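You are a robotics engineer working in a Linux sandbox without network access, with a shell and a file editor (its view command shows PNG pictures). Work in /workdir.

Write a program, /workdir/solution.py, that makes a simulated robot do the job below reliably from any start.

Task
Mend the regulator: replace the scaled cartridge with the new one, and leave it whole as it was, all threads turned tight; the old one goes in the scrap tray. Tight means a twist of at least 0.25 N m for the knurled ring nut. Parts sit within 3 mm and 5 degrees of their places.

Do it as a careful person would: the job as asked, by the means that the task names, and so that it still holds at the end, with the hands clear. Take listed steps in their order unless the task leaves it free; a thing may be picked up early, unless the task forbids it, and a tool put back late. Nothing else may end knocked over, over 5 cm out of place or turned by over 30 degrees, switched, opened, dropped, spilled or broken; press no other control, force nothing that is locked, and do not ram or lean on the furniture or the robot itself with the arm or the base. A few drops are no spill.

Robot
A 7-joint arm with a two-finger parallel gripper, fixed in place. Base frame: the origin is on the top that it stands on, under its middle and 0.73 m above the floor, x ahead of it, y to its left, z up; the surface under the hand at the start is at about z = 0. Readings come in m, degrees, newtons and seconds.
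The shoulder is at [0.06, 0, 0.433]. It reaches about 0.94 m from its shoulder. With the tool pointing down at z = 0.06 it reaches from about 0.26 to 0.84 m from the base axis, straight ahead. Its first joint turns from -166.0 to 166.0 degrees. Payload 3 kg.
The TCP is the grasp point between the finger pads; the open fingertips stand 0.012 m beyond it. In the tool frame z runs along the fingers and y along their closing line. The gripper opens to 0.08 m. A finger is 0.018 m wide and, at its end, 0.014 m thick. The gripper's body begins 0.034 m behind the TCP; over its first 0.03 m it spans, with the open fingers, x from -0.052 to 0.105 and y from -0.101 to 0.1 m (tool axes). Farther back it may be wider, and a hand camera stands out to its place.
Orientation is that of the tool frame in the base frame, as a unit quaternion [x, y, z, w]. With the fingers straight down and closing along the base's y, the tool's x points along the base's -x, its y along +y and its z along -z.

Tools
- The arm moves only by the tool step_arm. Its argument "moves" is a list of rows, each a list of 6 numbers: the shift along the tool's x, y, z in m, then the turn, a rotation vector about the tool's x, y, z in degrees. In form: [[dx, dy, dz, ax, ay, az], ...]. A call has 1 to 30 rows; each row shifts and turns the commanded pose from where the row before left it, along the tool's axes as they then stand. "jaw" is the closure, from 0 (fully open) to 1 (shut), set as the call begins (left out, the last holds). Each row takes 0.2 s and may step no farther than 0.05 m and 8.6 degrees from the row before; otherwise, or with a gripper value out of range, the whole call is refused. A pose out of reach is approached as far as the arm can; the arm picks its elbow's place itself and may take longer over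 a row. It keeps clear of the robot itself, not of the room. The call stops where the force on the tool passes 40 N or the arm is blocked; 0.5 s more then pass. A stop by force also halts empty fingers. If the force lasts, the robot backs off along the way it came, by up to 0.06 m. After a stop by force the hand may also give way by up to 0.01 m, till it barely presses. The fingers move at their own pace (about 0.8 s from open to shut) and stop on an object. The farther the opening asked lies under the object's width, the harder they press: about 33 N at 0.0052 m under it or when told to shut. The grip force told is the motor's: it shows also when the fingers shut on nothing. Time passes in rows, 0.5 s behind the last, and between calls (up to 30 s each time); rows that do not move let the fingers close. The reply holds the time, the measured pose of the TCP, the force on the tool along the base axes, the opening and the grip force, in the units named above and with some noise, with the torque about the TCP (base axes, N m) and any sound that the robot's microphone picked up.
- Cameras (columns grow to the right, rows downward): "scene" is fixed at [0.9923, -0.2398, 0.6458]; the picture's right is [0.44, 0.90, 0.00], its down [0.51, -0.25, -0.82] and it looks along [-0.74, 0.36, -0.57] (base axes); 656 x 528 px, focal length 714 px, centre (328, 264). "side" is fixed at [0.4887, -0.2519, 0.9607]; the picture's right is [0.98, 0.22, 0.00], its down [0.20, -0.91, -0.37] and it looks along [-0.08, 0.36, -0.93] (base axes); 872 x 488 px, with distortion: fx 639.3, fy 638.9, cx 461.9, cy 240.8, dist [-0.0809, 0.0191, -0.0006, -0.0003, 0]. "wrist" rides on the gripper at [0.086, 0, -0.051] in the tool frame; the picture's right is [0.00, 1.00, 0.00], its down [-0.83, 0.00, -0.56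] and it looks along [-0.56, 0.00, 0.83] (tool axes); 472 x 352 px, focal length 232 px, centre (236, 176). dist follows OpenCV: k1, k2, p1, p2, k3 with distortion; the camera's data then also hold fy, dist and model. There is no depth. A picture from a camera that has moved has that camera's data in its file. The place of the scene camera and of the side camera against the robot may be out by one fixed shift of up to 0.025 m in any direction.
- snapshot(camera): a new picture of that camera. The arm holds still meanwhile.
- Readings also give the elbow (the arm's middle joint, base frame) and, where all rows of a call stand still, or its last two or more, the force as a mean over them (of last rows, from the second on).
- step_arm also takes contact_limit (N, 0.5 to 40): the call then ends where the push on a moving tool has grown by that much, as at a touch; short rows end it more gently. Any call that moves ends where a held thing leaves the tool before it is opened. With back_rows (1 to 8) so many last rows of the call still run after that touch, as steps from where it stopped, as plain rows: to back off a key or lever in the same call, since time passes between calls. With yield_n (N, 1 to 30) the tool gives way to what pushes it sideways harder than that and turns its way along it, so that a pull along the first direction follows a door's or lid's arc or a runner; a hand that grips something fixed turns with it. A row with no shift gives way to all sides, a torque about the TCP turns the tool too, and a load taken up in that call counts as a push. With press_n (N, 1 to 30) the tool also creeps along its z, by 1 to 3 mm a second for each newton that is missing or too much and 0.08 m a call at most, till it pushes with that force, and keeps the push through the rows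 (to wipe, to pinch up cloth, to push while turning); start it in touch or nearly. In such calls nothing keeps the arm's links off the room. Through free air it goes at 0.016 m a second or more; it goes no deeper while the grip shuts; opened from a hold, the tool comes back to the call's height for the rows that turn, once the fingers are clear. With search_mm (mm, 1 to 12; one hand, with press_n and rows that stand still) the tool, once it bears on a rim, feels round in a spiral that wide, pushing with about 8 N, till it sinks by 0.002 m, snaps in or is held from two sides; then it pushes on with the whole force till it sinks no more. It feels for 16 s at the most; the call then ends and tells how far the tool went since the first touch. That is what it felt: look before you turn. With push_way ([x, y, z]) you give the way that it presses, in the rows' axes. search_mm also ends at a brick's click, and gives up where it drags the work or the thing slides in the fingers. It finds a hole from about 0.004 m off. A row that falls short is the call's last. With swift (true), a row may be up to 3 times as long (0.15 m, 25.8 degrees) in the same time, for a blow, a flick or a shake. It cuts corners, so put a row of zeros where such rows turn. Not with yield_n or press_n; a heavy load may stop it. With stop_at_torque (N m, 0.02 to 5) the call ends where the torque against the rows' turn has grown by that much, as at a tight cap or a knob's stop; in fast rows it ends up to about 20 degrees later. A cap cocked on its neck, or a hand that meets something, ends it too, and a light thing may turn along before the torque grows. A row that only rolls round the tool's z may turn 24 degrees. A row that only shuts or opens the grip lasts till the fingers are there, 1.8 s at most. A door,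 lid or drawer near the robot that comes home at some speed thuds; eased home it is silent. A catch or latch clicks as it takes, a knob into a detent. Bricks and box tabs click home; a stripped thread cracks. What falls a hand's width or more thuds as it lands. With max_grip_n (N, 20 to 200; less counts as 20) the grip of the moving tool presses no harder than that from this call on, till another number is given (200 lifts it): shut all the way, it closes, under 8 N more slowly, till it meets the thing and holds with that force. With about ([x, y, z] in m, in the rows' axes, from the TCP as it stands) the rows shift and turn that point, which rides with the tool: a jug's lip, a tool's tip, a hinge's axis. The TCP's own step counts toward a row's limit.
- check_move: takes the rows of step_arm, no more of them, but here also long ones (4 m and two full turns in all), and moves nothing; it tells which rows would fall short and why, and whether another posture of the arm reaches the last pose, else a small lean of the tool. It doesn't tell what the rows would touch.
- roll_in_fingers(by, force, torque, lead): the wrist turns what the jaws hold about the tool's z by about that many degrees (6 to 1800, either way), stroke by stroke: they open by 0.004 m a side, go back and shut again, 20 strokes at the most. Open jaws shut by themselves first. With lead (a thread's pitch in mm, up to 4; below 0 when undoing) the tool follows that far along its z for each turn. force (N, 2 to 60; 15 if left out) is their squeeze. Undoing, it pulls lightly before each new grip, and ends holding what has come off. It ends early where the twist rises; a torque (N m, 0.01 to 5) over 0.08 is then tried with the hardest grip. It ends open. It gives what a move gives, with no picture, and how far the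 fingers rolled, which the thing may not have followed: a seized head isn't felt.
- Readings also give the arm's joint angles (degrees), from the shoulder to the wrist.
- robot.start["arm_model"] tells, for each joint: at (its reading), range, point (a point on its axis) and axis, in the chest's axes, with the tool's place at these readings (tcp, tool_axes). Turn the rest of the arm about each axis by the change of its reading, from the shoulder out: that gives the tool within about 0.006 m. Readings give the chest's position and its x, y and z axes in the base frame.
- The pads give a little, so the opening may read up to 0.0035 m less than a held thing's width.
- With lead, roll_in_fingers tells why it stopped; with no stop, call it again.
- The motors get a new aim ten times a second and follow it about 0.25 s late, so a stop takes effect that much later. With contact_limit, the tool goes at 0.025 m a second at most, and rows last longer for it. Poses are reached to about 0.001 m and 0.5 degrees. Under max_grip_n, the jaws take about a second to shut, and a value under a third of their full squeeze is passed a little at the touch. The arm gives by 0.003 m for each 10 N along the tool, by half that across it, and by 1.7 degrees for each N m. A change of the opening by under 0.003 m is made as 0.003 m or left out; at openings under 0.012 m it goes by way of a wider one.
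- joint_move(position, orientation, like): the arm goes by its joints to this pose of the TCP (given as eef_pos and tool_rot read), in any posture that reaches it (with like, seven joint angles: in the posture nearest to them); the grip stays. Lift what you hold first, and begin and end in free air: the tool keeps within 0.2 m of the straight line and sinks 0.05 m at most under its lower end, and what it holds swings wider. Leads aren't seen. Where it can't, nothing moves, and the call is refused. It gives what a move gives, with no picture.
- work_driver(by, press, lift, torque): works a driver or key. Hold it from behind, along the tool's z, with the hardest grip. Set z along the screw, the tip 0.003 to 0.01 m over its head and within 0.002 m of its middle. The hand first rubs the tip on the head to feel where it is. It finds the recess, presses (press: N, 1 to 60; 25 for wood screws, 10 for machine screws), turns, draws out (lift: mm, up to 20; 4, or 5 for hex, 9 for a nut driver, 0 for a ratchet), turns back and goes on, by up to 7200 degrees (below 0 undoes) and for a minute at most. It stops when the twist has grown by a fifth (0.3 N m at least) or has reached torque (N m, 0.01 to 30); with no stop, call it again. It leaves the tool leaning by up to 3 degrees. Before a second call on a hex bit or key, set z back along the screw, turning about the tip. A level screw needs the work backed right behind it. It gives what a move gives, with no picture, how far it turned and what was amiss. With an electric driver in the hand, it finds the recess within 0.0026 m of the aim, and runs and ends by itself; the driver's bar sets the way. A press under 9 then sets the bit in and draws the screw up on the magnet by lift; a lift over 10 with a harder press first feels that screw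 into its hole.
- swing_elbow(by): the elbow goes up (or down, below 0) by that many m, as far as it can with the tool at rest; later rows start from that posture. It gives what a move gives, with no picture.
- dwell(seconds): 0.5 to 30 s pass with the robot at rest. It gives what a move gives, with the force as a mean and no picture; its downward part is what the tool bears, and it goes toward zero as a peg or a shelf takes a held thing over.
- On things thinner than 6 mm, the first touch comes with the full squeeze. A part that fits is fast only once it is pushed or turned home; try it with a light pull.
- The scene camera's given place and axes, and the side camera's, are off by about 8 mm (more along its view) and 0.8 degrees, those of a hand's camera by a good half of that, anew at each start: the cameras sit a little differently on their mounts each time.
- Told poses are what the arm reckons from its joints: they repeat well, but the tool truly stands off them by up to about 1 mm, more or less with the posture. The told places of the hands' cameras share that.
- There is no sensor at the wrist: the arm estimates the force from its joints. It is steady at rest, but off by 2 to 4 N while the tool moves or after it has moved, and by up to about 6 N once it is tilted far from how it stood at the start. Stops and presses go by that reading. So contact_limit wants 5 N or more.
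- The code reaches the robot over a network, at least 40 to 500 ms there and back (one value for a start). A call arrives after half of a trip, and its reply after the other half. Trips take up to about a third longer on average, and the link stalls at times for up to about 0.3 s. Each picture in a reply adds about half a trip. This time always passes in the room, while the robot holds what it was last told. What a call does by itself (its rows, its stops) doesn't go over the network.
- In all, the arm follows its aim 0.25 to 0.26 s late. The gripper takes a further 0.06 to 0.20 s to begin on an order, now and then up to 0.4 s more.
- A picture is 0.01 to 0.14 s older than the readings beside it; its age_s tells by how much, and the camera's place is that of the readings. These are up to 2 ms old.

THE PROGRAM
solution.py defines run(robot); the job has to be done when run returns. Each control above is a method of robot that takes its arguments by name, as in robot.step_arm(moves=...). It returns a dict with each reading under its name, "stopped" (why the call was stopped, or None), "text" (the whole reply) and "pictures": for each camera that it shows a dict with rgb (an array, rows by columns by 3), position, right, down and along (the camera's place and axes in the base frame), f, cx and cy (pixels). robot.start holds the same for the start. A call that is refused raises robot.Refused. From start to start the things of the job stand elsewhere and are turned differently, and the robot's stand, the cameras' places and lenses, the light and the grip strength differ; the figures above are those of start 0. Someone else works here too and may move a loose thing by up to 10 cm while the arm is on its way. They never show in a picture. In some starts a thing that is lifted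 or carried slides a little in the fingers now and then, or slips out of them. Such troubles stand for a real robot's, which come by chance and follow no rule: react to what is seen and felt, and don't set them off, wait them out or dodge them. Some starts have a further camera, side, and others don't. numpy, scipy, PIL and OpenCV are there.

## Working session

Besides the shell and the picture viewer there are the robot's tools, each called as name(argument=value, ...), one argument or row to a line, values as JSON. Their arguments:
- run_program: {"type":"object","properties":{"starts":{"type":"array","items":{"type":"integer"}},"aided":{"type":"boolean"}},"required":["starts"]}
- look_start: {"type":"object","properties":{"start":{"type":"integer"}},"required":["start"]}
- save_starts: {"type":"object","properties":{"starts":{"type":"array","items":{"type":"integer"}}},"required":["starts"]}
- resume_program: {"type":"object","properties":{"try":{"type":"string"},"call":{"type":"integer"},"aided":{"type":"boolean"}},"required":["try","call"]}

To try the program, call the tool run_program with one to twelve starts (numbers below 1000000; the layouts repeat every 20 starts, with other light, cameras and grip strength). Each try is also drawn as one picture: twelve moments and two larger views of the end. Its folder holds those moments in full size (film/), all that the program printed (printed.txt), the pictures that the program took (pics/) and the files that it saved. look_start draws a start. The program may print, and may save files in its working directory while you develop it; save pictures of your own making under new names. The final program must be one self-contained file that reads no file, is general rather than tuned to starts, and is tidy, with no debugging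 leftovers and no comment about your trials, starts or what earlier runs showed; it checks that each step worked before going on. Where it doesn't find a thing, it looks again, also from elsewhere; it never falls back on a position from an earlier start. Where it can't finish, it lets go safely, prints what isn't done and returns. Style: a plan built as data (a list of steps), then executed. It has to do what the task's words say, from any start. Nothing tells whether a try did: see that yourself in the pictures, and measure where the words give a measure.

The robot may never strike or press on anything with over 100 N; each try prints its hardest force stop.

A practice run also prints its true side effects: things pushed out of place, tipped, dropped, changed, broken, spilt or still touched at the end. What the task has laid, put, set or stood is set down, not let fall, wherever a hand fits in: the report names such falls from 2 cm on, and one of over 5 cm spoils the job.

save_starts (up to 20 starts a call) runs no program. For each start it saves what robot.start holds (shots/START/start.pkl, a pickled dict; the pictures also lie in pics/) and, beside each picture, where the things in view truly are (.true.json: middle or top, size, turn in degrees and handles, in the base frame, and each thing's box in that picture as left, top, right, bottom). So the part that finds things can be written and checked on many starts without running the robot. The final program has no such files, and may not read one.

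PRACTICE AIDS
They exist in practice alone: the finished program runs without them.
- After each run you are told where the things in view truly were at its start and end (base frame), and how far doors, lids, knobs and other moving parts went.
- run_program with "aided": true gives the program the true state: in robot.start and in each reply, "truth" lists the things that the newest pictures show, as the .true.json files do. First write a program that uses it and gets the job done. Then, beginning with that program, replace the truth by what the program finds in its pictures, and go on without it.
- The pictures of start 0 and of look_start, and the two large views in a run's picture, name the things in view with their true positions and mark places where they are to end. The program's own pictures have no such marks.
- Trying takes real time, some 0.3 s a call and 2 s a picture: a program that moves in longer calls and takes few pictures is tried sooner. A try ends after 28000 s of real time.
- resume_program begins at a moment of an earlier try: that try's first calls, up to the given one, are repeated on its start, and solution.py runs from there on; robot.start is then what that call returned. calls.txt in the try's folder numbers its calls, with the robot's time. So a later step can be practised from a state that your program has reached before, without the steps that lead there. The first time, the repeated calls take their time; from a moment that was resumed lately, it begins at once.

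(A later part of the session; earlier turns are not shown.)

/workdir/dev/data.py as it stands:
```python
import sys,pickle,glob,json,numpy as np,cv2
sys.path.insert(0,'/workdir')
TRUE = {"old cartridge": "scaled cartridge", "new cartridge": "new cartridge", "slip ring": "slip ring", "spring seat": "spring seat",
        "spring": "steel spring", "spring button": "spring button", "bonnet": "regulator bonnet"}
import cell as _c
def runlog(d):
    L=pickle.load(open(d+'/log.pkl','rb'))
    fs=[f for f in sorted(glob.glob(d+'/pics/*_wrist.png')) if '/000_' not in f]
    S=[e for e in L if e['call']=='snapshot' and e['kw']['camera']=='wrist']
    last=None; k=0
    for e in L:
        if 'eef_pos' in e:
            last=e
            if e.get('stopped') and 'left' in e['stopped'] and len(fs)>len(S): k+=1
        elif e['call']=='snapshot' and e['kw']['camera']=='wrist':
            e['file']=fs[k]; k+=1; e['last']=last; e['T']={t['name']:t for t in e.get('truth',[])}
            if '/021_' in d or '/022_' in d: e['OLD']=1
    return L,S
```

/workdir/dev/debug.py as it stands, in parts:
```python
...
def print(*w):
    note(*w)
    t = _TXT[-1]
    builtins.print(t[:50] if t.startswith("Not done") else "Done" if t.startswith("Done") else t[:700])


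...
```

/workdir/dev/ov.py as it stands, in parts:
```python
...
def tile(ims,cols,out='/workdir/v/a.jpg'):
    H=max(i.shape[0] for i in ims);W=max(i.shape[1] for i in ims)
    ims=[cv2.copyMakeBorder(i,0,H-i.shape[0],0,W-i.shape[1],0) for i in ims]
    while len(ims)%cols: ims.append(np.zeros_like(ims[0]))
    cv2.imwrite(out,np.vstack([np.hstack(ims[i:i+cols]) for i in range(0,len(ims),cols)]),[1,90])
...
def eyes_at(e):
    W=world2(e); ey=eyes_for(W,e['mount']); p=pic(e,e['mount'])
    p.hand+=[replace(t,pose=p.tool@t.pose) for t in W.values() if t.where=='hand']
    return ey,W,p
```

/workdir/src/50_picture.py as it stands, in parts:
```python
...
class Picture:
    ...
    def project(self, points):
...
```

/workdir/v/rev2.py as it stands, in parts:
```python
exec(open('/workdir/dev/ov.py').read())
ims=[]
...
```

```bash
cd /workdir && cat src/62_carry* src/64_job* src/70_plan*
```

```text
# ---------------------------------------------------------------- carrying parts

LEANS = (0, 8, 15, 22, 30, 40, -10, -18, 50, 62)
TURNS = np.array([0, 30, -30, 60, -60, 90, -90, 135, -135, 180])


def approach_opening(thing):
    return PARTS[thing.name].width + 0.018


def righting(thing, holds, leans):
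    """For holds taken at some leans: the leans at which to let go so that the part ends nearer to upright,
    and the tilt that is left after that."""
    part = PARTS[thing.name]
    upright = np.degrees(np.arctan2(holds[:, 0, 2], -holds[:, 2, 2]))
    if part.reversible:
        middle = (min(LEANS) + max(LEANS)) / 2
        upright = middle + wrapped(2 * (upright - middle)) / 2
    best = np.clip(upright, min(LEANS), max(LEANS))
    left, now = np.abs(upright - best), np.abs(wrapped(upright - leans))
    useful = (left <= part.righting) | (now > 120) & (left < 105)
    return np.where(useful, best, leans), np.where(useful, left, 180)


class Carrier(Scout):
    """Takes parts and sets them down."""

    def __init__(self, robot):
        super().__init__(robot)
        self.blocked = []  # spots where a part would not go down

    def rate(self, tools, thing, headroom):
        """The room round tool poses and on the way down to them."""
        room = self.cell.room(np.concatenate(raised(tools[None], np.array([[0], [headroom / 2], [headroom]]))),
                              approach_opening(thing), [thing])
        return np.minimum(room.reshape(3, -1).min(0), np.where(self.untried(tools), np.inf, CLEAR / 2))

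    def grips(self, thing):
        """Tool poses whose fingers close across a part, and for each the rank of its lean."""
        part, axis = PARTS[thing.name], thing.pose[:3, 2]
        point = thing.place + part.grip * axis
        sink = part.sink if tilt(thing.pose) < 30 else min(0.006, point[2] - self.cell.level - 2 * MM)
        headings, ranks = grid(HEADINGS + bearing(axis) * (thing.where == "astray"), np.arange(len(LEANS))).T
        leans = np.take(LEANS, ranks.astype(int))
        tools = pose(point + np.outer(tip_depth(leans) - sink, UP)) @ pointing(headings, leans)
        across = np.abs(tools[:, :3, 1] @ axis) < 0.14
        return tools[across], ranks[across]

    def spots(self, thing, where):
        """Points to set a part's foot on, the handiest first."""
        regulator = self.cell["regulator"]
        if where == "regulator":
            below = self.cell.stack()[-1] if thing.name in ("spring seat", "spring", "spring button") else regulator
            return [np.r_[below.place[:2], self.cell.seat(thing.name)[2, 3]]]
        if where == "tray":
            spots = moved(self.cell["tray"].pose, [(0, 0, 0.004), (0.015, 0, 0.004), (-0.015, 0, 0.004)])
        else:
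            spots = moved(regulator.pose, grid(np.arange(-0.26, 0.27, 0.02), np.arange(-0.22, 0.21, 0.02), [0.0]))
            free = self.cell.distance(spots + 0.02 * UP, self.cell.besides(thing)) > 0.07
            spots = spots[free & (length(spots) > 0.4) & (length(spots) < 0.72)]
            spots = spots[np.argsort(length(spots - regulator.place))]
            spots = [spot for spot in spots if all(length(spot - other) > 0.06 for other in self.blocked)]
            spots = spots[:12] + spots[12:100:8]
        return spots

    def releases(self, thing, where, hold, heading, lean):
        """Tool poses, one for each of TURNS, that set a part down at the origin; the first leaves it turned as it should be."""
        tool = pointing(heading, lean)
        resting = replace(thing, pose=tool @ hold, shape=shape_at(thing.name, where))
        foot = resting.place if tilt(resting.pose) < 1 else np.r_[resting.middle[:2], resting.bottom]
        tool, turn = pose(-foot) @ tool, 0
        if where == "regulator":
            turn = bearing(self.cell["regulator"].pose[:3, 0]) - bearing(resting.pose[:3, 0])
        elif where == "bench":
            lowest = [(moved(tool, balls[:, :3])[:, 2] - balls[:, 3]).min() - margin
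                      for balls, margin in ((hand_balls(), CLEAR + MM), (finger_balls(0), MM))]
            tool = raised(tool, max(-min(lowest), 0))
        return turned("z", turn + TURNS) @ tool

    def choose_release(self, thing, where, holds, headings, leans, merits):
        """Which of some holds to use and the pose in which to set the part down, or None."""
        tools = np.concatenate([self.releases(thing, where, *release) for release in zip(holds, headings, leans)])
        costs = np.tile(np.abs(TURNS) * 0.02 * MM + (TURNS != 0) * (0.02 if where == "regulator" else 0), len(holds))
        fallback = None
        for spot in self.spots(thing, where):
            placed = pose(spot) @ tools
            headroom = self.cell.headroom(replace(thing, pose=placed[0] @ holds[0]), self.cell.besides(thing))
            room = self.rate(placed, thing, headroom)
            merit = np.minimum(self.merit(placed, room), np.repeat(merits, len(TURNS))) - costs
            best = np.argmax(np.where(room >= CLEAR, merit, -np.inf))
            choice = best // len(TURNS), placed[best] @ holds[best // len(TURNS)]
            if room[best] >= (CLEAR if thing.where == "astray" else 2 * CLEAR):
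                return choice
            if room[best] >= CLEAR:
                fallback = fallback or choice
        return fallback

    def choose_grip(self, thing, where):
        """The tool pose in which to take a part, and the part's pose in which to set it down."""
        grips, ranks = self.grips(thing)
        holds = np.array([centred(hold, PARTS[thing.name].grip) for hold in inverse(grips) @ thing.pose])
        headings, leans = stance(grips)
        room = self.rate(grips, thing, self.cell.headroom(thing, self.cell.besides(thing)))
        if where != "tray":
            leans, left = righting(thing, holds, leans)
            ranks = ranks + len(LEANS) * np.round(left / 5)
        for least in (CLEAR, CLEAR / 2):
            for rank in np.unique(ranks[room >= least]):
                some = np.flatnonzero((ranks == rank) & (room >= least))
                found = self.choose_release(thing, where, holds[some], headings[some], leans[some],
                                            self.merit(grips[some], room[some]))
                if found:
                    return grips[some[found[0]]], found[1]
        raise Trouble(f"there is no room to take the {thing.name} to the {where}")

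    def take(self, thing, where):
        """Lifts a part. Gives the pose in which it is to be set down."""
        (grip, target), believed = self.choose_grip(thing, where), thing.place
        self.travel(self.cell.hover(grip), approach_opening(thing))
        picture = self.look()
        if thing.where == "regulator":
            self.eyes.align(picture)
            self.eyes.locate(thing, picture, 0)
        elif thing.where == "bench":
            thing.known = self.eyes.locate(thing, picture)
        if self.cell.lost():
            raise Setback("something has been moved")
        self.grasp(thing, pose(thing.place - believed) @ grip)
        self.lift(thing)
        return target

    def grasp(self, thing, grip):
        self.arm.move(raised(grip, 0.045))
        met = self.arm.feel(grip, slack=0.004)
        blocked = self.arm.tool[2, 3] - grip[2, 3] >= 0.004
        if met and not blocked:
            self.arm.move(raised(self.arm.aim, MM))
        if blocked or abs(self.arm.set_jaws(0) - PARTS[thing.name].width) > 0.003:
            self.shunned.append(grip)
            thing.known = False
            raise Setback(f"the fingers did not get round the {thing.name}")

    def lift(self, thing):
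        grip, origin = self.arm.aim, replace(thing)
        headroom = self.cell.headroom(replace(thing, shape=SHAPES[thing.name]), self.cell.besides(thing))
        self.eyes.note_hold(thing)
        self.arm.load = self.arm.opening
        if self.arm.feel(raised(grip, headroom), 1.5 * TOUCH):
            self.arm.feel(grip)
            self.arm.load = None
            thing.pose, thing.where, thing.shape = origin.pose, origin.where, origin.shape
            thing.known = thing.where == "regulator"
            raise Stuck(f"the {thing.name} does not come away")
        slide = self.eyes.check_hold(thing, self.eyes.picture())
        if slide:
            self.arm.feel(raised(self.arm.aim, slide), 1.5 * TOUCH)

    def retarget(self, thing, where):
        """A fresh pose in which to set down a part that is already in the hand, or None."""
        holds, (heading, lean) = thing.pose[None], stance(self.arm.aim)
        leans = [lean] if where == "tray" else righting(thing, holds, lean)[0]
        found = self.choose_release(thing, where, holds, [heading], leans, [ROOMY])
        return found and found[1]

    def put(self, thing, where, target):
        """Sets a held part down and checks that it stays there."""
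        headroom = self.cell.headroom(replace(thing, pose=target), self.cell.besides())
        self.travel(raised(target @ inverse(thing.pose), headroom))
        picture = self.look()
        self.eyes.check_hold(thing, picture)
        if where != "bench":
            support = self.cell[where]
            believed = support.place
            if where == "regulator":
                self.eyes.align(picture)
            elif not self.eyes.locate(support, picture) and support not in self.trusted:
                support.known = False
            target = pose(support.place - believed) @ target
        if self.cell.lost():
            raise Setback("something has been moved")
        self.lower(thing, where, target)
        standing = tilt(target) < 1 and (where != "bench" or target[2, 3] < self.cell.level + 0.003)
        thing.pose, thing.where, thing.shape = target, where, shape_at(thing.name, where)
        self.arm.set_jaws(approach_opening(thing) + 0.01 * (not standing))
        self.arm.move(self.cell.hover(self.arm.aim), 0.015)
        picture = self.look()
        if where == "regulator":
            self.eyes.align(picture)
        thing.known = standing and self.eyes.locate(thing, picture, 0 if where == "regulator" else 0.008)

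    def lower(self, thing, where, target):
        """Brings a held part down till it bears on its place; if it catches on a rim, feels for the way in."""
        def short():
            return (self.arm.tool @ thing.pose - target)[2, 3]

        tool = target @ inverse(thing.pose)
        self.arm.move(raised(tool, self.arm.aim[2, 3] - tool[2, 3]))
        self.arm.feel(raised(tool, -0.005), slack=0.007)
        if short() > 0.002:
            self.eyes.check_hold(thing, self.eyes.picture())
        if short() > 0.002 and where == "regulator":
            self.arm.follow([self.arm.aim] * 2, press_n=9, search_mm=2, push_way=(-self.arm.tool[2, :3]).tolist())
            self.arm.aim = self.arm.tool
            self.arm.move(raised(tool, self.arm.tool[2, 3] - tool[2, 3] + 0.0003), MM)
        if where == "regulator" and abs(short()) > 0.0025 or short() > 0.008:
            self.blocked.append(target[:3, 3])
            raise Setback(f"the {thing.name} does not go down to its place")


# ---------------------------------------------------------------- the job

TRIES = 12
NUT_GRIP_HEIGHT, NUT_GRIP_LEAN, NUT_GRIP_SHORT = 0.089, 60, 0.0045
NUT_WIDTH, NUT_RELEASE, PITCH, THREAD = 0.0545, 0.072, 0.002, 3 * 360
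TIGHT, TOO_TIGHT = 0.4, 0.8  # N m; the first is well over the 0.25 that is asked
NUT_SQUEEZE = 33             # newtons; with this the fingers slip before the thread suffers


class Job(Carrier):
    """The steps that the plan is made of. Each tells whether it is done, and is called again if it is not."""

    def __init__(self, robot):
        super().__init__(robot)
        self.home = self.arm.tool
        self.setbacks = 0       # within the present step
        self.stack_seen = True  # whether the parts in the regulator have been seen since the last setback
        self.nut_turned = 0.0   # degrees from tight
        self.heading = 0.0      # of the hand round the nut

    def do(self, action, *arguments):
        """Works at a step till it is done, finding lost things and recovering from setbacks."""
        self.trusted, self.shunned, self.setbacks = [], [], 0
        for _ in range(3 * TRIES):
            try:
                if action not in ("find_regulator", "survey") and self.cell.lost():
                    self.rise()
                    self.find(self.cell.lost()[0])
                elif getattr(self, action)(*arguments):
                    return
            except Setback:
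                self.setbacks += 1
                if self.setbacks == TRIES:
                    raise
                self.recover()
        raise Trouble("the parts do not stay where they are put")

    def recover(self):
        """Takes the hand up into free air. A part that has slipped out of it counts as lost."""
        self.stack_seen = False
        with suppress(Setback):
            if not self.arm.load:
                self.arm.set_jaws(min(self.arm.opening + 0.02, FULL_OPENING))
            self.rise()
        for thing in self.cell.at("hand") if not self.arm.load else ():
            thing.pose, thing.where, thing.known = self.arm.tool @ thing.pose, "astray", False
            thing.pose[2, 3] = self.cell.level

    def give_up(self):
        """Sets down what the hand holds and takes the hand clear."""
        with suppress(Trouble):
            for thing in self.cell.at("hand") if self.arm.load else ():
                self.carry(thing, "bench")
        if self.arm.load:
            self.arm.feel(raised(self.arm.aim, -self.arm.aim[2, 3]))
            self.arm.load = None
        self.recover()

    def withdraw(self):
        self.travel(self.home, FULL_OPENING)
        return True

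    # ---- the parts

    def move(self, name, where):
        """One carry toward having a part at a place."""
        carry, held = self.next_carry(self.cell[name], where), self.cell.at("hand")
        if held and held[0].name == "old cartridge":
            self.carry(held[0], "tray")
        elif held:
            # Once in three it is tried again at once; else it is set down, to be taken in a fresh grip.
            self.carry(*(carry if carry and carry[0] is held[0] and self.setbacks % 3 == 1 else (held[0], "bench")))
        elif where == "regulator" and not self.stack_seen and not self.cell.at("astray"):
            self.check_stack()
        elif carry:
            self.carry(*carry)
        else:
            return True
        return False

    def next_carry(self, thing, where):
        """Which part has to go where next, so that a thing gets to a place; None if it is there."""
        stack, astray = self.cell.stack()[1:], self.cell.at("astray")
        if astray:
            top = max(astray, key=lambda other: other.middle[2])
            return top, "tray" if top.name == "old cartridge" else "bench"
        if where != "regulator":
            return None if thing.where == where else (stack[-1], "bench") if thing in stack[:-1] else (thing, where)
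        wanted = [self.cell[name] for name in STACK[:STACK.index(thing.name) + 1]]
        if stack != wanted[:len(stack)]:
            return stack[-1], "bench"
        return None if stack == wanted else (wanted[len(stack)], "regulator")

    def carry(self, thing, where):
        try:
            target = self.retarget(thing, where) if thing.where == "hand" else self.take(thing, where)
        except Stuck:
            if thing.name != "bonnet" or thing.where != "regulator":
                raise
            self.recover()
            self.nut_turned -= 270
            self.unscrew()
            return
        if target is not None:
            self.put(thing, where, target)
        elif where != "bench":
            self.carry(thing, "bench")
        else:
            raise Trouble(f"there is no room to set the {thing.name} down")

    def check_stack(self):
        """Makes sure of the topmost part in the regulator, and so of those under it."""
        for top in self.cell.stack()[1:][-1:]:
            for picture in self.view(top.middle, 0.16):
                self.eyes.align(picture)
                top.known = self.eyes.locate(top, picture, 0) or top in self.trusted
        self.stack_seen = not self.cell.lost()

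    def confirm(self, name, where):
        """Looks whether a part is still at its place, and brings it back if it is not."""
        thing = self.cell[name]
        if thing.where != where or thing in self.trusted:
            return self.move(name, where)
        thing.known = any(self.eyes.locate(thing, picture) for picture in self.view(thing.middle, 0.18))
        return thing.known

    # ---- the ring nut

    def nut_grip(self, heading, turn=0.0):
        """The tool's pose at the nut, from the side, after the nut has turned by so much more."""
        height = NUT_GRIP_HEIGHT + np.clip(self.nut_turned + turn, 0, THREAD) / 360 * PITCH
        side = turned("z", heading) @ pose((NUT_GRIP_SHORT, 0, 0)) @ pointing(0, NUT_GRIP_LEAN)
        return raised(pose(self.cell["regulator"].place), height) @ side

    def nut_window(self):
        """The two headings between which the hand can swing round the nut."""
        headings = np.arange(0, 360, 5.0)
        grips = self.nut_grip(headings)
        room = np.min([self.cell.room(grips @ pose((0, 0, -back)), FULL_OPENING, self.cell.stack())
                       for back in (0, 0.05)], 0) * self.untried(grips)
        joints = self.cell.kinematics.solve(grips)[0]
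        room[np.abs(joints - np.roll(joints, 1, 0)).max(1) > 15] = 0
        for needed, steps in ((2 * CLEAR, 24), (2 * CLEAR, 18), (CLEAR, 18), (CLEAR, 12), (CLEAR, 6)):
            windows = (np.arange(len(headings))[:, None] + np.arange(steps + 1)) % len(headings)
            twist = np.where(room[windows].min(1) >= needed, np.abs(joints[windows, 4]).max(1), np.inf)
            if np.isfinite(twist.min()):
                return headings[twist.argmin()], headings[twist.argmin()] + 5 * steps
        raise Trouble("there is no room to swing the hand round the ring nut")

    def reach_nut(self, heading):
        self.heading, grip = heading, self.nut_grip(heading)
        self.travel(grip @ pose((0, 0, -0.05)), FULL_OPENING)
        self.look()
        if self.cell.lost():
            raise Setback("something has been moved")
        if self.arm.feel(grip, 10):
            self.shunned.append(grip)
            raise Setback("something is in the way at the ring nut")

    def leave_nut(self):
        self.arm.set_jaws(FULL_OPENING)
        self.arm.move(self.arm.aim @ pose((0, 0, -0.05)), 0.02)

    def swing(self, end, step=7.5, **options):
        """Swings the hand round the nut, which goes along if it is gripped. Tells whether the twist stopped it."""
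        start, gripped = self.heading, self.arm.opening < NUT_WIDTH + 0.005
        headings = np.linspace(start, end, int(abs(end - start) / step) + 2)[1:]
        stop = self.arm.follow(list(self.nut_grip(headings, (headings - start) * gripped)), **options)
        self.heading = end + wrapped(stance(self.arm.tool)[0] - end) if stop else end
        self.nut_turned += (self.heading - start) * gripped
        if stop and "torque" not in stop:
            self.shunned.append(self.arm.tool)
            raise Setback(f"the hand did not get round the ring nut: {stop}")
        return bool(stop)

    def regrip(self, heading, **options):
        """Lets go of the nut and grips it afresh at a heading."""
        if self.arm.opening < NUT_RELEASE - 0.005:
            self.arm.set_jaws(NUT_RELEASE)
        if heading != self.heading:
            self.swing(heading)
        if abs(self.arm.set_jaws(0, **options) - NUT_WIDTH) > 0.003:
            raise Setback("the fingers did not close on the ring nut")

    def unscrew(self):
        """Turns the ring nut off its thread. Lifting the bonnet will show whether it is free."""
        first, last = self.nut_window()
        self.reach_nut(first)
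        while self.nut_turned < THREAD + 45:
            self.regrip(first)
            self.swing(last)
        self.nut_turned = THREAD
        self.cell["bonnet"].shape = shape_at("bonnet", "regulator")
        self.leave_nut()
        return True

    def twist(self):
        """Turns the gripped nut a little farther on and lets go. Gives the greatest twist that it withstood.

        The arm's own friction falsifies the readings, so they are taken against that of the open hand."""
        moments = []
        for _ in range(3):
            self.swing(self.heading - 7, 2.5)
            moments.append(self.arm.reply["moment"][2])
        self.arm.set_jaws(NUT_RELEASE)
        return max(moments) - self.arm.reply["moment"][2]

    def tighten(self):
        """Turns the ring nut home, and on till it withstands a firm twist in two grips in a row."""
        if not self.move("bonnet", "regulator"):
            return False
        first, last = self.nut_window()
        self.reach_nut(last)
        firm, resists = 0, False
        while firm < 2:
            if self.nut_turned < -THREAD:
                raise Trouble("the ring nut does not get tight")
            self.regrip(last, max_grip_n=NUT_SQUEEZE)
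            if firm or resists or self.nut_turned < 40:
                firm, resists = (firm + 1) * (self.twist() > TIGHT), False
            else:
                resists = self.swing(max(first, last - self.nut_turned + 20), 6, stop_at_torque=TOO_TIGHT)
        self.leave_nut()
        if self.nut_turned > 120:
            self.unscrew()
            self.carry(self.cell["bonnet"], "bench")
            raise Setback("the ring nut jams before it is home")
        self.cell["bonnet"].shape = SHAPES["bonnet"]
        return True


# ---------------------------------------------------------------- the plan

PLAN = [
    ("find_regulator",),
    ("survey",),
    ("unscrew",),
    ("move", "bonnet", "bench"),
    ("move", "spring button", "bench"),
    ("move", "spring", "bench"),
    ("move", "spring seat", "bench"),
    ("move", "slip ring", "bench"),
    ("move", "old cartridge", "tray"),
    ("move", "new cartridge", "regulator"),
    ("move", "slip ring", "regulator"),
    ("move", "spring seat", "regulator"),
    ("move", "spring", "regulator"),
    ("move", "spring button", "regulator"),
    ("move", "bonnet", "regulator"),
    ("tighten",),
    ("confirm", "old cartridge", "tray"),
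    ("withdraw",),
]


def run(robot):
    job = Job(robot)
    for number, step in enumerate(PLAN):
        try:
            job.do(*step)
        except (Trouble, robot.Refused) as trouble:
            print(f"Stopped: {trouble}.")
            print("Not done:", "; ".join(" ".join(step) for step in PLAN[number:]))
            with suppress(Trouble, robot.Refused):
                job.give_up()
            return
    print("Done: the new cartridge is fitted, the ring nut is tight and the old cartridge is in the scrap tray.")
```

```bash
cd /workdir && cat dev/debug.py dev/ov.py dev/log.py dev/ed.py dev/build.sh; ls runs | tail -20
```

```text
import pickle, time, traceback, builtins
_run = run
_LOG, _TXT, _STEP, _JOB, _LAST = [], [], [None], [None], {}


def note(*w):
    _TXT.append(" ".join(map(str, w)).replace("np.float64", ""))


def print(*w):
    note(*w)
    t = _TXT[-1]
    builtins.print(t[:50] if t.startswith("Not done") else "Done" if t.startswith("Done") else t[:700])


class _Spy:
    def __init__(self, robot):
        self._r = robot
        self.start, self.Refused = robot.start, robot.Refused
        self.n = 0

    def __getattr__(self, name):
        f = getattr(self._r, name)

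        def call(**kw):
            r = f(**kw)
            self.n += 1
            e = {k: v for k, v in r.items() if k != "pictures"}
            e.update(n=self.n, call=name, kw=kw, step=_STEP[0], pics=len(r.get("pictures") or ()))
            job = _JOB[0]
            if job is not None:
                e["aim"] = job.arm.aim.copy()
                if name == "snapshot":
                    e["things"] = {k: (t.pose.copy(), t.where, t.known) for k, t in job.cell.things.items()}
                    e["mount"] = job.eyes.mount.copy()
            _LOG.append(e)
            if r.get("stopped") and not any(k in kw for k in ("contact_limit", "stop_at_torque", "search_mm")) and "left" not in r["stopped"]:
                print("   STOP", self.n, r["stopped"][:70], r["eef_pos"], r["opening"])
            if name == "joint_move" and not r.get("stopped") and np.abs(np.array(r["joint angles"]) - kw["like"]).max() > 15:
                print("   POSTURE", self.n, np.round(r["joint angles"]), np.round(kw["like"]))
            for l in r.get("text", "").split("\n"):
                if "leant" in l or "crack" in l:
                    print("   TEXT", self.n, l[:100])
                elif "heard" in l or "sound" in l:
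                    note("   TEXT", self.n, l[:100])
            return r
        return call


def _n():
    return _JOB[0].arm.robot.n


def _traced(cls, name, tell):
    f = getattr(cls, name)

    def g(self, *a, **k):
        t = time.process_time()
        r = f(self, *a, **k)
        tell(self, r, time.process_time() - t, *a)
        return r
    setattr(cls, name, g)


_likeness, _fit = likeness, fit


def likeness(evidence, guess, share):
    gain, seen, whole = match(evidence, guess)[:, 0]
    r = _likeness(evidence, guess, share)
    if r >= _LAST.get("best", -1):
        _LAST.update(best=r, stats=np.round([share, gain / max(seen, 1e-9), seen / max(whole, 1e-9)], 2))
    return r


def fit(*a, **k):
    _LAST["share"] = r = _fit(*a, **k)
    return r


def _st(thing):
    _LAST["best"] = -1
    return thing.name, _LAST.get("stats"), np.round(thing.place * 1e3, 1).tolist(), "tilt", round(float(tilt(thing.pose)), 1)


_setback = Setback.__init__


def _setback_init(self, *a):
    _setback(self, *a)
    print("  ", _n(), _STEP[0][1:] or _STEP[0], a[0][:90])


Setback.__init__ = _setback_init
_traced(Job, "__init__", lambda s, *a: _JOB.__setitem__(0, s))
_traced(Eyes, "search", lambda s, r, t, thing, pics, *a: note("     ", _n(), "search", len(pics), r, *_st(thing), "cpu", round(t)))
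_traced(Eyes, "locate", lambda s, r, t, thing, *a: note("     ", _n(), "locate", r, *_st(thing)))
_traced(Eyes, "calibrate", lambda s, r, t, *a: note("     ", _n(), "calibrate", round(_LAST["share"], 2), *_st(s.cell["regulator"]), (inverse(s.bracket) @ s.mount)[:3, 3].round(4)))
_traced(Eyes, "check_hold", lambda s, r, t, thing, *a: (print if r else note)("     ", _n(), "slide", round(r * 1e3, 1), thing.name))
_traced(Scout, "find", lambda s, r, t, thing, *a: (note if _STEP[0] == ("survey",) else print)("   ", _n(), "found", thing.where, *_st(thing)))
_traced(Carrier, "choose_grip", lambda s, r, t, thing, where: note("   ", _n(), "grip", thing.name, np.round(stance(r[0])), "->", where, r[1][:3, 3].round(3), "tilt", round(float(tilt(r[1]))), "cpu", round(t, 1)))
_traced(Carrier, "lower", lambda s, r, t, thing, where, target: note("   ", _n(), "down", thing.name, where, ((s.arm.tool @ thing.pose - target)[:3, 3] * 1e3).round(1), "SEARCH" * any("search_mm" in e["kw"] for e in _LOG[-3:])))
_traced(Job, "twist", lambda s, r, t: note("   ", _n(), "twist", round(r, 2), round(s.nut_turned)) or _LAST.setdefault("twists", []).append(f"{r:.2f}@{s.nut_turned:.0f}"))
_do = Job.do


def _job_do(self, *step):
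    _STEP[0] = step
    t = time.process_time()
    try:
        _do(self, *step)
    finally:
        note(*step, "call", _n(), "t", round(self.arm.reply["time_s"]), "cpu", round(time.process_time() - t), [round(x) for x in self.arm.reply["joint angles"]])


Job.do = _job_do


def run(robot):
    try:
        _run(_Spy(robot))
    except Exception:
        print(traceback.format_exc()[-700:])
    print("   twists", *_LAST.get("twists", [])[-6:], "searches", sum("search_mm" in e["kw"] for e in _LOG))
    open("log.txt", "w").write("\n".join(_TXT))
    pickle.dump(_LOG, open("log.pkl", "wb"))
# overlay helper
import sys; sys.path.insert(0,'/workdir')
import glob,json
for f in sorted(glob.glob('/workdir/src/*.py')): exec(compile(open(f).read(),f,'exec'))
import cell
E0=np.load('/workdir/v/e0.npy')
def camT(p,e=E0):
    return pose(p['position'],Rotation.from_matrix(np.array([p['right'],p['down'],p['along']]).T).as_matrix())@nudge(e)
def overlay(f,bodies,crop,sc=4,e=E0,gain=1.5):
    p=cell.load(f); C=camT(p,e); x0,y0,x1,y1=crop
    uv=grid(np.arange(y0*sc,y1*sc),np.arange(x0*sc,x1*sc))[:,::-1]; uv=(uv+.5)/sc
    d=np.c_[(uv-[p['cx'],p['cy']])/p['f'],np.ones(len(uv))]@C[:3,:3].T
    best=np.full(len(d),np.inf); lab=np.zeros(len(d),int); k=0
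    for sh,T in bodies:
        I=inverse(T); o=moved(I,C[None,:3,3])[0]; dd=d@I[:3,:3].T
        for s in sh:
            k+=1; t=s.hit(o,dd); m=t<best; best[m]=t[m]; lab[m]=k
    lab=lab.reshape((y1-y0)*sc,-1)
    im=cv2.resize(np.clip(p['rgb'][y0:y1,x0:x1,::-1]*gain,0,255).astype(np.uint8),None,fx=sc,fy=sc,interpolation=cv2.INTER_CUBIC)
    ed=np.zeros(lab.shape,bool); ed[1:]|=lab[1:]!=lab[:-1]; ed[:,1:]|=lab[:,1:]!=lab[:,:-1]
    yy,xx=np.mgrid[:lab.shape[0],:lab.shape[1]]; ed&=((yy//3+xx//3)%2==0)
    im[ed]=(255,255,0); return im
def tile(ims,cols,out='/workdir/v/a.jpg'):
    H=max(i.shape[0] for i in ims);W=max(i.shape[1] for i in ims)
    ims=[cv2.copyMakeBorder(i,0,H-i.shape[0],0,W-i.shape[1],0) for i in ims]
    while len(ims)%cols: ims.append(np.zeros_like(ims[0]))
    cv2.imwrite(out,np.vstack([np.hstack(ims[i:i+cols]) for i in range(0,len(ims),cols)]),[1,90])
exec(open('/workdir/dev/data.py').read())
np.set_printoptions(suppress=True,linewidth=200)
WRIST_CAMERA = pose((0.086, 0, -0.051), np.array([[0, 1, 0], [-0.826, 0, -0.564], [-0.564, 0, 0.826]]).T); WRIST_CAMERA[:3,:3]=Rotation.from_matrix(WRIST_CAMERA[:3,:3]).as_matrix()
def mkpic(data,l,mount=WRIST_CAMERA):
    return Picture(data,pose(l['eef_pos'],(camera_pose(data)@inverse(WRIST_CAMERA))[:3,:3]),l['opening'],mount)
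def pic(e,mount=WRIST_CAMERA): return mkpic(cell.load(e['file']),e['last'],mount)
def leaf_pose(t): return pose(np.array(t['centre'])*(1,1,0))@turned('z',t['yaw'])@pose((.101,-.0775,0))
def show(p,thing,others,reach=2,size=420,gain=None):
    px,nr,_,a,b=p.outline(thing,others); _,_,off=p.edges(thing,others,reach)
    c=p.project(moved(thing.pose,thing.corners)); 
    if len(px): c=px
    lo=np.maximum(c.min(0)-8,0).astype(int); hi=np.minimum(c.max(0)+8,p.size).astype(int)
    if (hi-lo).min()<4: return np.zeros((10,10,3),np.uint8)
    im=p.rgb[lo[1]:hi[1],lo[0]:hi[0],::-1]; sc=size/max(hi-lo); im=im*(gain or 230/np.percentile(im,98))
    im=cv2.resize(np.clip(im,0,255).astype(np.uint8),None,fx=sc,fy=sc,interpolation=cv2.INTER_CUBIC)
    for q,n,o in zip(px,nr,off):
        P=lambda x:tuple(np.round(((x-lo+.5)*sc-.5)*16).astype(int))
        if np.isfinite(o): cv2.line(im,P(q),P(q+n*o),(255,0,255),1,8,4)
        cv2.circle(im,P(q),10,(255,255,0) if np.isfinite(o) else (0,0,255),-1,8,4)
    return im
def world(e,G):
    """things of a logged snapshot, from truth where seen"""
    W={}; G0=e['things']['regulator'][0]; dG=pose((G-G0)[:3,3]*(1,1,0)); l=e['last']; tool=pose(l['eef_pos'],Rotation.from_quat(l['tool_rot']).as_matrix())
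    for n,(T,where) in e['things'].items():
        T=tool@T if where=='hand' else T; t=e['T'].get(TRUE.get(n)); 
        if t and t['tilt']<3: T=dG@pose(np.array(t['centre'])-(0,0,PARTS[n].height/2))@turned('z',t['yaw']) if where=='hand' else dG@pose((*t['centre'][:2],T[2,3]))@turned('z',t['yaw'])
        elif t: continue
        elif n!='stand': T=dG@T
        if n=='leaflet' and 'truth' in e and 'OLD' in e: T=T@pose((.101,-.0775,0))
        W[n]=Thing(n,T,where,STAND if n=='stand' else None)
        if n=='bonnet' and 'knurled ring nut' in e['T']: W[n].shape=bonnet_shape(round((e['T']['knurled ring nut']['foot_top_z'][0]-T[2,3])*1e3))
    W['regulator'].pose=G
    return W
def observations(name,pat='02[12]*',near=.2,skip=1):
    M=pickle.load(open('/workdir/v/mounts.pkl','rb')); obs=[]
    for d in M:
        L,S=runlog(d)
        for e in S:
            if e['step'][0]=='survey' and name in PARTS and name!='new cartridge': continue
            W=world(e,M[d][1])
            if name not in W or (name in TRUE and TRUE[name] not in e['T']): continue
            c=np.array(json.load(open(e['file'][:-4]+'.json'))['position'])
            if length(c-W[name].place)<near: obs.append((e,M[d][0],W))
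    return obs[::skip]
def eyes_for(W,mount):
    c=Cell.__new__(Cell); c.things=W; ey=Eyes.__new__(Eyes); ey.cell=c; ey.mount=mount; return ey
def world2(e):
    """things as the program believed them at a logged snapshot"""
    W={}
    for n,(T,where,known) in e['things'].items():
        W[n]=Thing(n,T.copy(),where,shape_at(n,where) if n in PARTS else None,known)
    return W
def eyes_at(e):
    W=world2(e); ey=eyes_for(W,e['mount']); p=pic(e,e['mount'])
    p.hand+=[replace(t,pose=p.tool@t.pose) for t in W.values() if t.where=='hand']
    return ey,W,p
import sys,pickle,glob,numpy as np; np.set_printoptions(suppress=True)
sys.path.insert(0,'/workdir')
for f in sorted(glob.glob('/workdir/src/[01]*.py')): exec(open(f).read())
L=pickle.load(open(glob.glob(f'/workdir/runs/{sys.argv[1]}')[0]+'/log.pkl','rb'))
a,b=int(sys.argv[2]),int(sys.argv[3])
for e in L:
    if not a<=e['n']<=b: continue
    if 'eef_pos' not in e:
        print(e['n'],'snap',[(t['name'].split()[-1],t['centre'],t['yaw'],t['tilt']) for t in e.get('truth',[]) if 'centre' in t and any(k in t['name'] for k in sys.argv[4:])]); continue
    T=pose(e['eef_pos'],Rotation.from_quat(e['tool_rot']).as_matrix()); kw={k:(len(v) if k=='moves' else v) for k,v in e['kw'].items()}
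    print(e['n'],*[f'{k[:4]}={v if not isinstance(v,float) else round(v,2)}' for k,v in kw.items() if k!='push_way'],e['eef_pos'],np.round(stance(T),1),'err',((T-e['aim'])[:3,3]*1e3).round(1),'F',e['force'],'M',e['moment'][2],e['opening'],(e['stopped'] or '')[:50],*[l[:80] for l in e['text'].split('\n') if 'sound' in l or 'heard' in l])
def sub(f,a,b,n=1):
    f='/workdir/src/'+f if '/' not in f else f
    s=open(f).read(); assert s.count(a)>=1,(f,a); assert n!=1 or s.count(a)==1,(f,a,s.count(a)); open(f,'w').write(s.replace(a,b))
def between(f,a,b,new):
    f='/workdir/src/'+f if '/' not in f else f
    s=open(f).read(); i=s.index(a); j=s.index(b,i) if b else len(s); open(f,'w').write(s[:i]+new+s[j:])
#!/bin/bash
# build.sh [extra dev files...]
cd /workdir; cat src/*.py "$@" > solution.py; python3 -m py_compile solution.py
022_start4
022_start5
022_start6
022_start7
022_start8
022_start9
023_start3
024_start0
024_start1
024_start5
024_start6
024_start8
024_start9
025_start0
026_start0
027_start8
028_start0
028_start14
028_start15
028_start5
```

```bash
cd /workdir && cat dev/data.py; cut -c1-170 runs/028_start14/log.txt | sed -n 1,140p
```

```text
import sys,pickle,glob,json,numpy as np,cv2
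sys.path.insert(0,'/workdir')
TRUE = {"old cartridge": "scaled cartridge", "new cartridge": "new cartridge", "slip ring": "slip ring", "spring seat": "spring seat",
        "spring": "steel spring", "spring button": "spring button", "bonnet": "regulator bonnet"}
import cell as _c
def runlog(d):
    L=pickle.load(open(d+'/log.pkl','rb'))
    fs=[f for f in sorted(glob.glob(d+'/pics/*_wrist.png')) if '/000_' not in f]
    S=[e for e in L if e['call']=='snapshot' and e['kw']['camera']=='wrist']
    last=None; k=0
    for e in L:
        if 'eef_pos' in e:
            last=e
            if e.get('stopped') and 'left' in e['stopped'] and len(fs)>len(S): k+=1
        elif e['call']=='snapshot' and e['kw']['camera']=='wrist':
            e['file']=fs[k]; k+=1; e['last']=last; e['T']={t['name']:t for t in e.get('truth',[])}
            if '/021_' in d or '/022_' in d: e['OLD']=1
    return L,S
      3 search 2 True regulator [0.82 1.01 1.  ] [162.5, 397.7, 0.2] tilt 0.0 cpu 3
find_regulator call 3 t 2 cpu 3 [43, -26, 0, 140, 1, 81, 5]
      5 search 1 True leaflet [0.93 1.22 0.36] [408.0, 551.4, 0.5] tilt 0.0 cpu 0
    5 found bench leaflet [0.93 1.22 0.36] [408.0, 551.4, 0.5] tilt 0.0
      19 calibrate 0.88 regulator [0.93 1.22 0.36] [155.3, 400.4, 0.9] tilt 0.0 [ 0.0013  0.0029 -0.0011]
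      19 search 6 True leaflet [0.83 1.12 0.36] [399.5, 552.8, 0.9] tilt 0.0 cpu 2
      19 search 6 True tray [0.74 2.5  0.34] [159.4, 610.8, 0.9] tilt 0.0 cpu 3
    19 found bench tray [0.74 2.5  0.34] [159.4, 610.8, 0.9] tilt 0.0
      19 search 6 True new cartridge [0.83 1.54 0.74] [264.1, 296.1, 1.2] tilt 1.0 cpu 8
      26 search 3 True new cartridge [0.81 1.1  1.  ] [265.2, 294.9, 1.7] tilt 0.2 cpu 6
    26 found bench new cartridge [0.81 1.1  1.  ] [265.1, 294.9, 0.9] tilt 0.0
survey call 26 t 55 cpu 22 [53, 18, 1, 160, -5, 2, -70]
unscrew call 71 t 179 cpu 1 [88, 44, 9, 111, -38, 84, -13]
    71 grip bonnet [135.  -0.] -> bench [0.035 0.401 0.001] tilt 0 cpu 0.5
      76 locate True bonnet [0.75 0.74 1.  ] [154.8, 400.7, 87.9] tilt 0.0
      82 slide 0.0 bonnet
      86 slide 0.0 bonnet
    88 down bonnet bench [-0.2  0.4 -0. ] 
      91 locate True bonnet [0.8  1.59 1.  ] [35.5, 401.1, 0.9] tilt 0.0
move bonnet bench call 91 t 211 cpu 2 [92, 23, 1, 152, -5, 4, -38]
    91 grip spring button [-150.   -0.] -> bench [0.275 0.42  0.001] tilt 0 cpu 0.6
      94 locate True spring button [0.93 2.27 1.  ] [155.4, 400.4, 128.9] tilt 0.0
      100 slide 0.0 spring button
      103 slide 3.5 spring button
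    105 down spring button bench [-0.1 -0.2 -0.1] 
      108 locate True spring button [0.96 2.43 1.  ] [274.6, 418.9, 0.9] tilt 0.0
move spring button bench call 108 t 238 cpu 2 [60, 29, 2, 140, -4, 12, -144]
    108 grip spring [-135.   -0.] -> bench [0.036 0.501 0.001] tilt 0 cpu 0.6
      111 locate True spring [0.64 1.86 1.  ] [155.3, 400.3, 94.9] tilt 0.0
      117 slide 0.0 spring
      120 slide 0.0 spring
    122 down spring bench [-0.2  0.1  0.1] 
      125 locate True spring [0.63 1.16 1.  ] [36.4, 502.0, 0.9] tilt 0.0
move spring bench call 125 t 262 cpu 2 [91, 31, 2, 134, -4, 16, -130]
    125 grip spring seat [-150.   -0.] -> bench [0.275 0.52  0.001] tilt 0 cpu 0.6
      128 locate True spring seat [0.55 0.46 0.78] [155.3, 400.3, 82.9] tilt 0.0
      134 slide 0.0 spring seat
      137 slide 0.0 spring seat
    139 down spring seat bench [-0.2  0.3 -0.5] 
      142 locate True spring seat [0.73 1.3  1.  ] [274.4, 520.3, 0.9] tilt 0.0
move spring seat bench call 142 t 288 cpu 2 [63, 36, 4, 122, -6, 22, -138]
    142 grip slip ring [-150.   -0.] -> bench [0.335 0.36  0.001] tilt 0 cpu 0.5
      145 locate True slip ring [0.89 2.08 0.86] [154.8, 400.3, 78.9] tilt 0.0
      151 slide 0.0 slip ring
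      154 slide 0.0 slip ring
    156 down slip ring bench [0.3 0.2 0.1] 
      159 locate True slip ring [0.91 1.97 1.  ] [334.9, 360.3, 0.9] tilt 0.0
move slip ring bench call 159 t 314 cpu 2 [50, 27, 2, 143, -6, 10, -153]
    159 grip old cartridge [-135.   -0.] -> tray [0.159 0.611 0.005] tilt 0 cpu 0.4
      162 locate True old cartridge [0.72 0.53 0.94] [155.2, 400.3, 35.9] tilt 0.0
   167 ('old cartridge', 'tray') the part slipped out of the fingers
      175 search 2 True old cartridge [0.86 0.84 1.  ] [152.5, 391.0, 40.9] tilt 13.1 cpu 4
      181 search 3 True old cartridge [0.72 0.64 0.94] [154.9, 400.4, 36.3] tilt 0.2 cpu 11
    181 found regulator old cartridge [0.72 0.64 0.94] [155.0, 400.3, 35.9] tilt 0.0
    181 grip old cartridge [150.  -0.] -> tray [0.159 0.611 0.005] tilt 0 cpu 0.4
      184 locate True old cartridge [0.64 0.64 0.94] [155.1, 400.3, 35.9] tilt 0.0
      190 slide 0.0 old cartridge
      193 slide 0.0 old cartridge
      193 locate True tray [0.66 2.42 0.91] [157.2, 609.1, 0.9] tilt 0.0
    195 down old cartridge tray [-0.  -0.2  0.3] 
      198 locate True old cartridge [0.92 1.54 1.  ] [156.3, 609.0, 4.9] tilt 0.0
move old cartridge tray call 198 t 390 cpu 19 [79, 40, 2, 110, -2, 30, -67]
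    198 grip new cartridge [120.  -0.] -> regulator [0.155 0.401 0.036] tilt 0 cpu 0.4
      200 locate True new cartridge [0.85 0.75 1.  ] [264.8, 295.3, 0.9] tilt 0.0
      206 slide 0.0 new cartridge
      209 slide 0.0 new cartridge
    211 down new cartridge regulator [ 0.  -0.2  0.1] 
      214 locate True new cartridge [0.9  1.2  0.94] [155.4, 400.4, 35.9] tilt 0.0
move new cartridge regulator call 214 t 416 cpu 2 [71, 15, 4, 153, -6, 13, -189]
    214 grip slip ring [-150.   -0.] -> regulator [0.155 0.4   0.079] tilt 0 cpu 0.4
      218 locate True slip ring [0.91 2.06 1.  ] [335.0, 360.8, 0.9] tilt 0.0
      224 slide 0.0 slip ring
      227 slide 0.0 slip ring
    229 down slip ring regulator [ 0.5  0.3 -0.2] 
      232 locate True slip ring [0.69 2.25 0.84] [155.2, 400.6, 78.9] tilt 0.0
move slip ring regulator call 232 t 443 cpu 2 [73, 16, 3, 152, -3, 12, -131]
    232 grip spring seat [-150.   -0.] -> regulator [0.155 0.401 0.083] tilt 0 cpu 0.6
      235 locate True spring seat [0.57 1.26 1.  ] [280.8, 519.8, 0.9] tilt 0.0
      241 slide 0.0 spring seat
      244 slide 0.0 spring seat
      248 slide 0.0 spring seat
   250 ('spring seat', 'regulator') the spring seat does not go down to its place
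      253 slide 0.0 spring seat
      257 slide 0.0 spring seat
   259 ('spring seat', 'regulator') the spring seat does not go down to its place
      263 slide 0.0 spring seat
    265 down spring seat bench [ 0.4  0.3 -0.9] 
      268 locate True spring seat [0.58 0.86 1.  ] [275.7, 298.5, 0.9] tilt 0.0
      271 locate True slip ring [0.73 1.73 0.86] [154.4, 400.2, 78.9] tilt 0.0
    271 grip spring seat [165.  -0.] -> regulator [0.154 0.4   0.083] tilt 0 cpu 0.5
      274 locate False spring seat [0.56 0.1  1.  ] [275.7, 298.5, 0.9] tilt 0.0
   274 ('spring seat', 'regulator') something has been moved
      283 search 2 True spring seat [1.   1.81 1.  ] [270.9, 296.5, 15.6] tilt 136.6 cpu 3
      294 search 3 True spring seat [0.59 1.4  1.  ] [257.8, 244.9, 13.5] tilt 171.9 cpu 5
    294 found astray spring seat [0.59 1.4  1.  ] [257.8, 244.9, 13.5] tilt 171.9
    294 grip spring seat [-90. -18.] -> bench [0.283 0.3   0.026] tilt 92 cpu 0.3
      305 slide 0.0 spring seat
   306 ('spring seat', 'regulator') the hand did not get through: it found no way there; nothing moved
   307 ('spring seat', 'regulator') the hand did not get through: it found no way there; nothing moved
   308 ('spring seat', 'regulator') the hand did not get through: it found no way there; nothing moved
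   309 ('spring seat', 'regulator') the hand did not get through: it found no way there; nothing moved
      312 slide 0.0 spring seat
      316 slide 8.0 spring seat
   318 ('spring seat', 'regulator') the spring seat does not go down to its place
      322 slide 0.0 spring seat
    324 down spring seat bench [ 0.3 -0.3 -2.2] 
      333 search 2 True spring seat [0.87 1.64 1.  ] [273.6, 304.8, 12.1] tilt 87.6 cpu 3
      344 search 3 True spring seat [0.91 1.83 1.  ] [273.7, 304.8, 15.0] tilt 89.4 cpu 4
    344 found astray spring seat [0.91 1.83 1.  ] [273.7, 304.8, 15.0] tilt 89.4
    344 grip spring seat [-80.  50.] -> bench [0.277 0.301 0.007] tilt 21 cpu 0.1
   354 ('spring seat', 'regulator') the part slipped out of the fingers
      362 search 2 True spring seat [0.99 1.96 1.  ] [267.3, 239.7, 12.9] tilt 144.2 cpu 3
      373 search 3 True spring seat [0.77 1.87 1.  ] [266.2, 243.1, 1.0] tilt 2.2 cpu 4
    373 found bench spring seat [0.77 1.87 1.  ] [266.5, 243.0, 0.9] tilt 0.0
      376 locate True slip ring [0.65 2.2  0.87] [154.6, 399.9, 78.9] tilt 0.0
    376 grip spring seat [-150.   -0.] -> regulator [0.155 0.4   0.083] tilt 0 cpu 0.5
      379 locate True spring seat [0.79 1.37 1.  ] [266.2, 242.7, 0.9] tilt 0.0
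      385 slide 0.0 spring seat
      388 slide 0.0 spring seat
    390 down spring seat regulator [ 0.1 -0.5 -0.2] 
      393 locate True spring seat [0.68 0.7  0.78] [154.8, 399.9, 82.9] tilt 0.0
move spring seat regulator call 393 t 756 cpu 40 [77, 14, 0, 153, 1, 13, 16]
    393 grip spring [45. -0.] -> regulator [0.155 0.4   0.095] tilt 0 cpu 0.4
      396 locate True spring [0.69 1.43 1.  ] [35.2, 501.2, 0.9] tilt 0.0
      402 slide 0.0 spring
      405 slide 0.0 spring
    407 down spring regulator [-0.1 -0.1 -0.1] 
      410 locate True spring [0.69 1.5  1.  ] [154.9, 401.1, 94.9] tilt 0.0
move spring regulator call 410 t 780 cpu 2 [78, 11, -1, 153, 0, 16, 31]
    410 grip spring button [-150.   -0.] -> regulator [0.155 0.401 0.129] tilt 0 cpu 0.4
      413 locate True spring button [0.93 2.43 1.  ] [274.7, 419.6, 0.9] tilt 0.0
      419 slide 0.0 spring button
      422 slide 0.0 spring button
      426 slide 0.0 spring button
    428 down spring button regulator [0.4 0.3 2.4] SEARCH
      431 locate True spring button [0.92 2.38 1.  ] [154.1, 401.5, 128.9] tilt 0.0
move spring button regulator call 431 t 828 cpu 2 [68, 6, 9, 154, -2, 20, -133]
    431 grip bonnet [-135.   -0.] -> regulator [0.155 0.401 0.088] tilt 0 cpu 0.4
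      435 locate True bonnet [0.8  1.85 1.  ] [35.6, 400.3, 0.9] tilt 0.0
      441 slide 0.0 bonnet
```

```bash
cd /workdir && cat > /tmp/a.py <<'E'
exec(open('/workdir/dev/ov.py').read())
L,S=runlog('/workdir/runs/028_start14')
ims=[]
for e in S:
    if e['n'] in (142,235,239,241,244,248,263,268,274) :
        ey,W,p=eyes_at(e)
        t=W['spring seat']; T=p.tool@t.pose if t.where=='hand' else t.pose
        c=p.project([T[:3,3]+[0,0,.008]])[0].astype(int)
        x0,y0=max(c[0]-80,0),max(c[1]-70,0)
        im=p.rgb[y0:y0+140,x0:x0+160,::-1]; im=np.clip(im*230/np.percentile(im,98),0,255).astype(np.uint8)
        im=cv2.resize(im,None,fx=3,fy=3,interpolation=cv2.INTER_CUBIC); cv2.putText(im,str(e['n']),(5,20),0,.7,(0,0,255),2); ims.append(im)
print([e['n'] for e in S if 230<e['n']<300])
tile(ims,3)
E
OMP_NUM_THREADS=1 python3 /tmp/a.py
```

```text
[232, 235, 239, 241, 244, 248, 253, 257, 263, 268, 271, 274, 281, 283, 286, 290, 294, 299]
```

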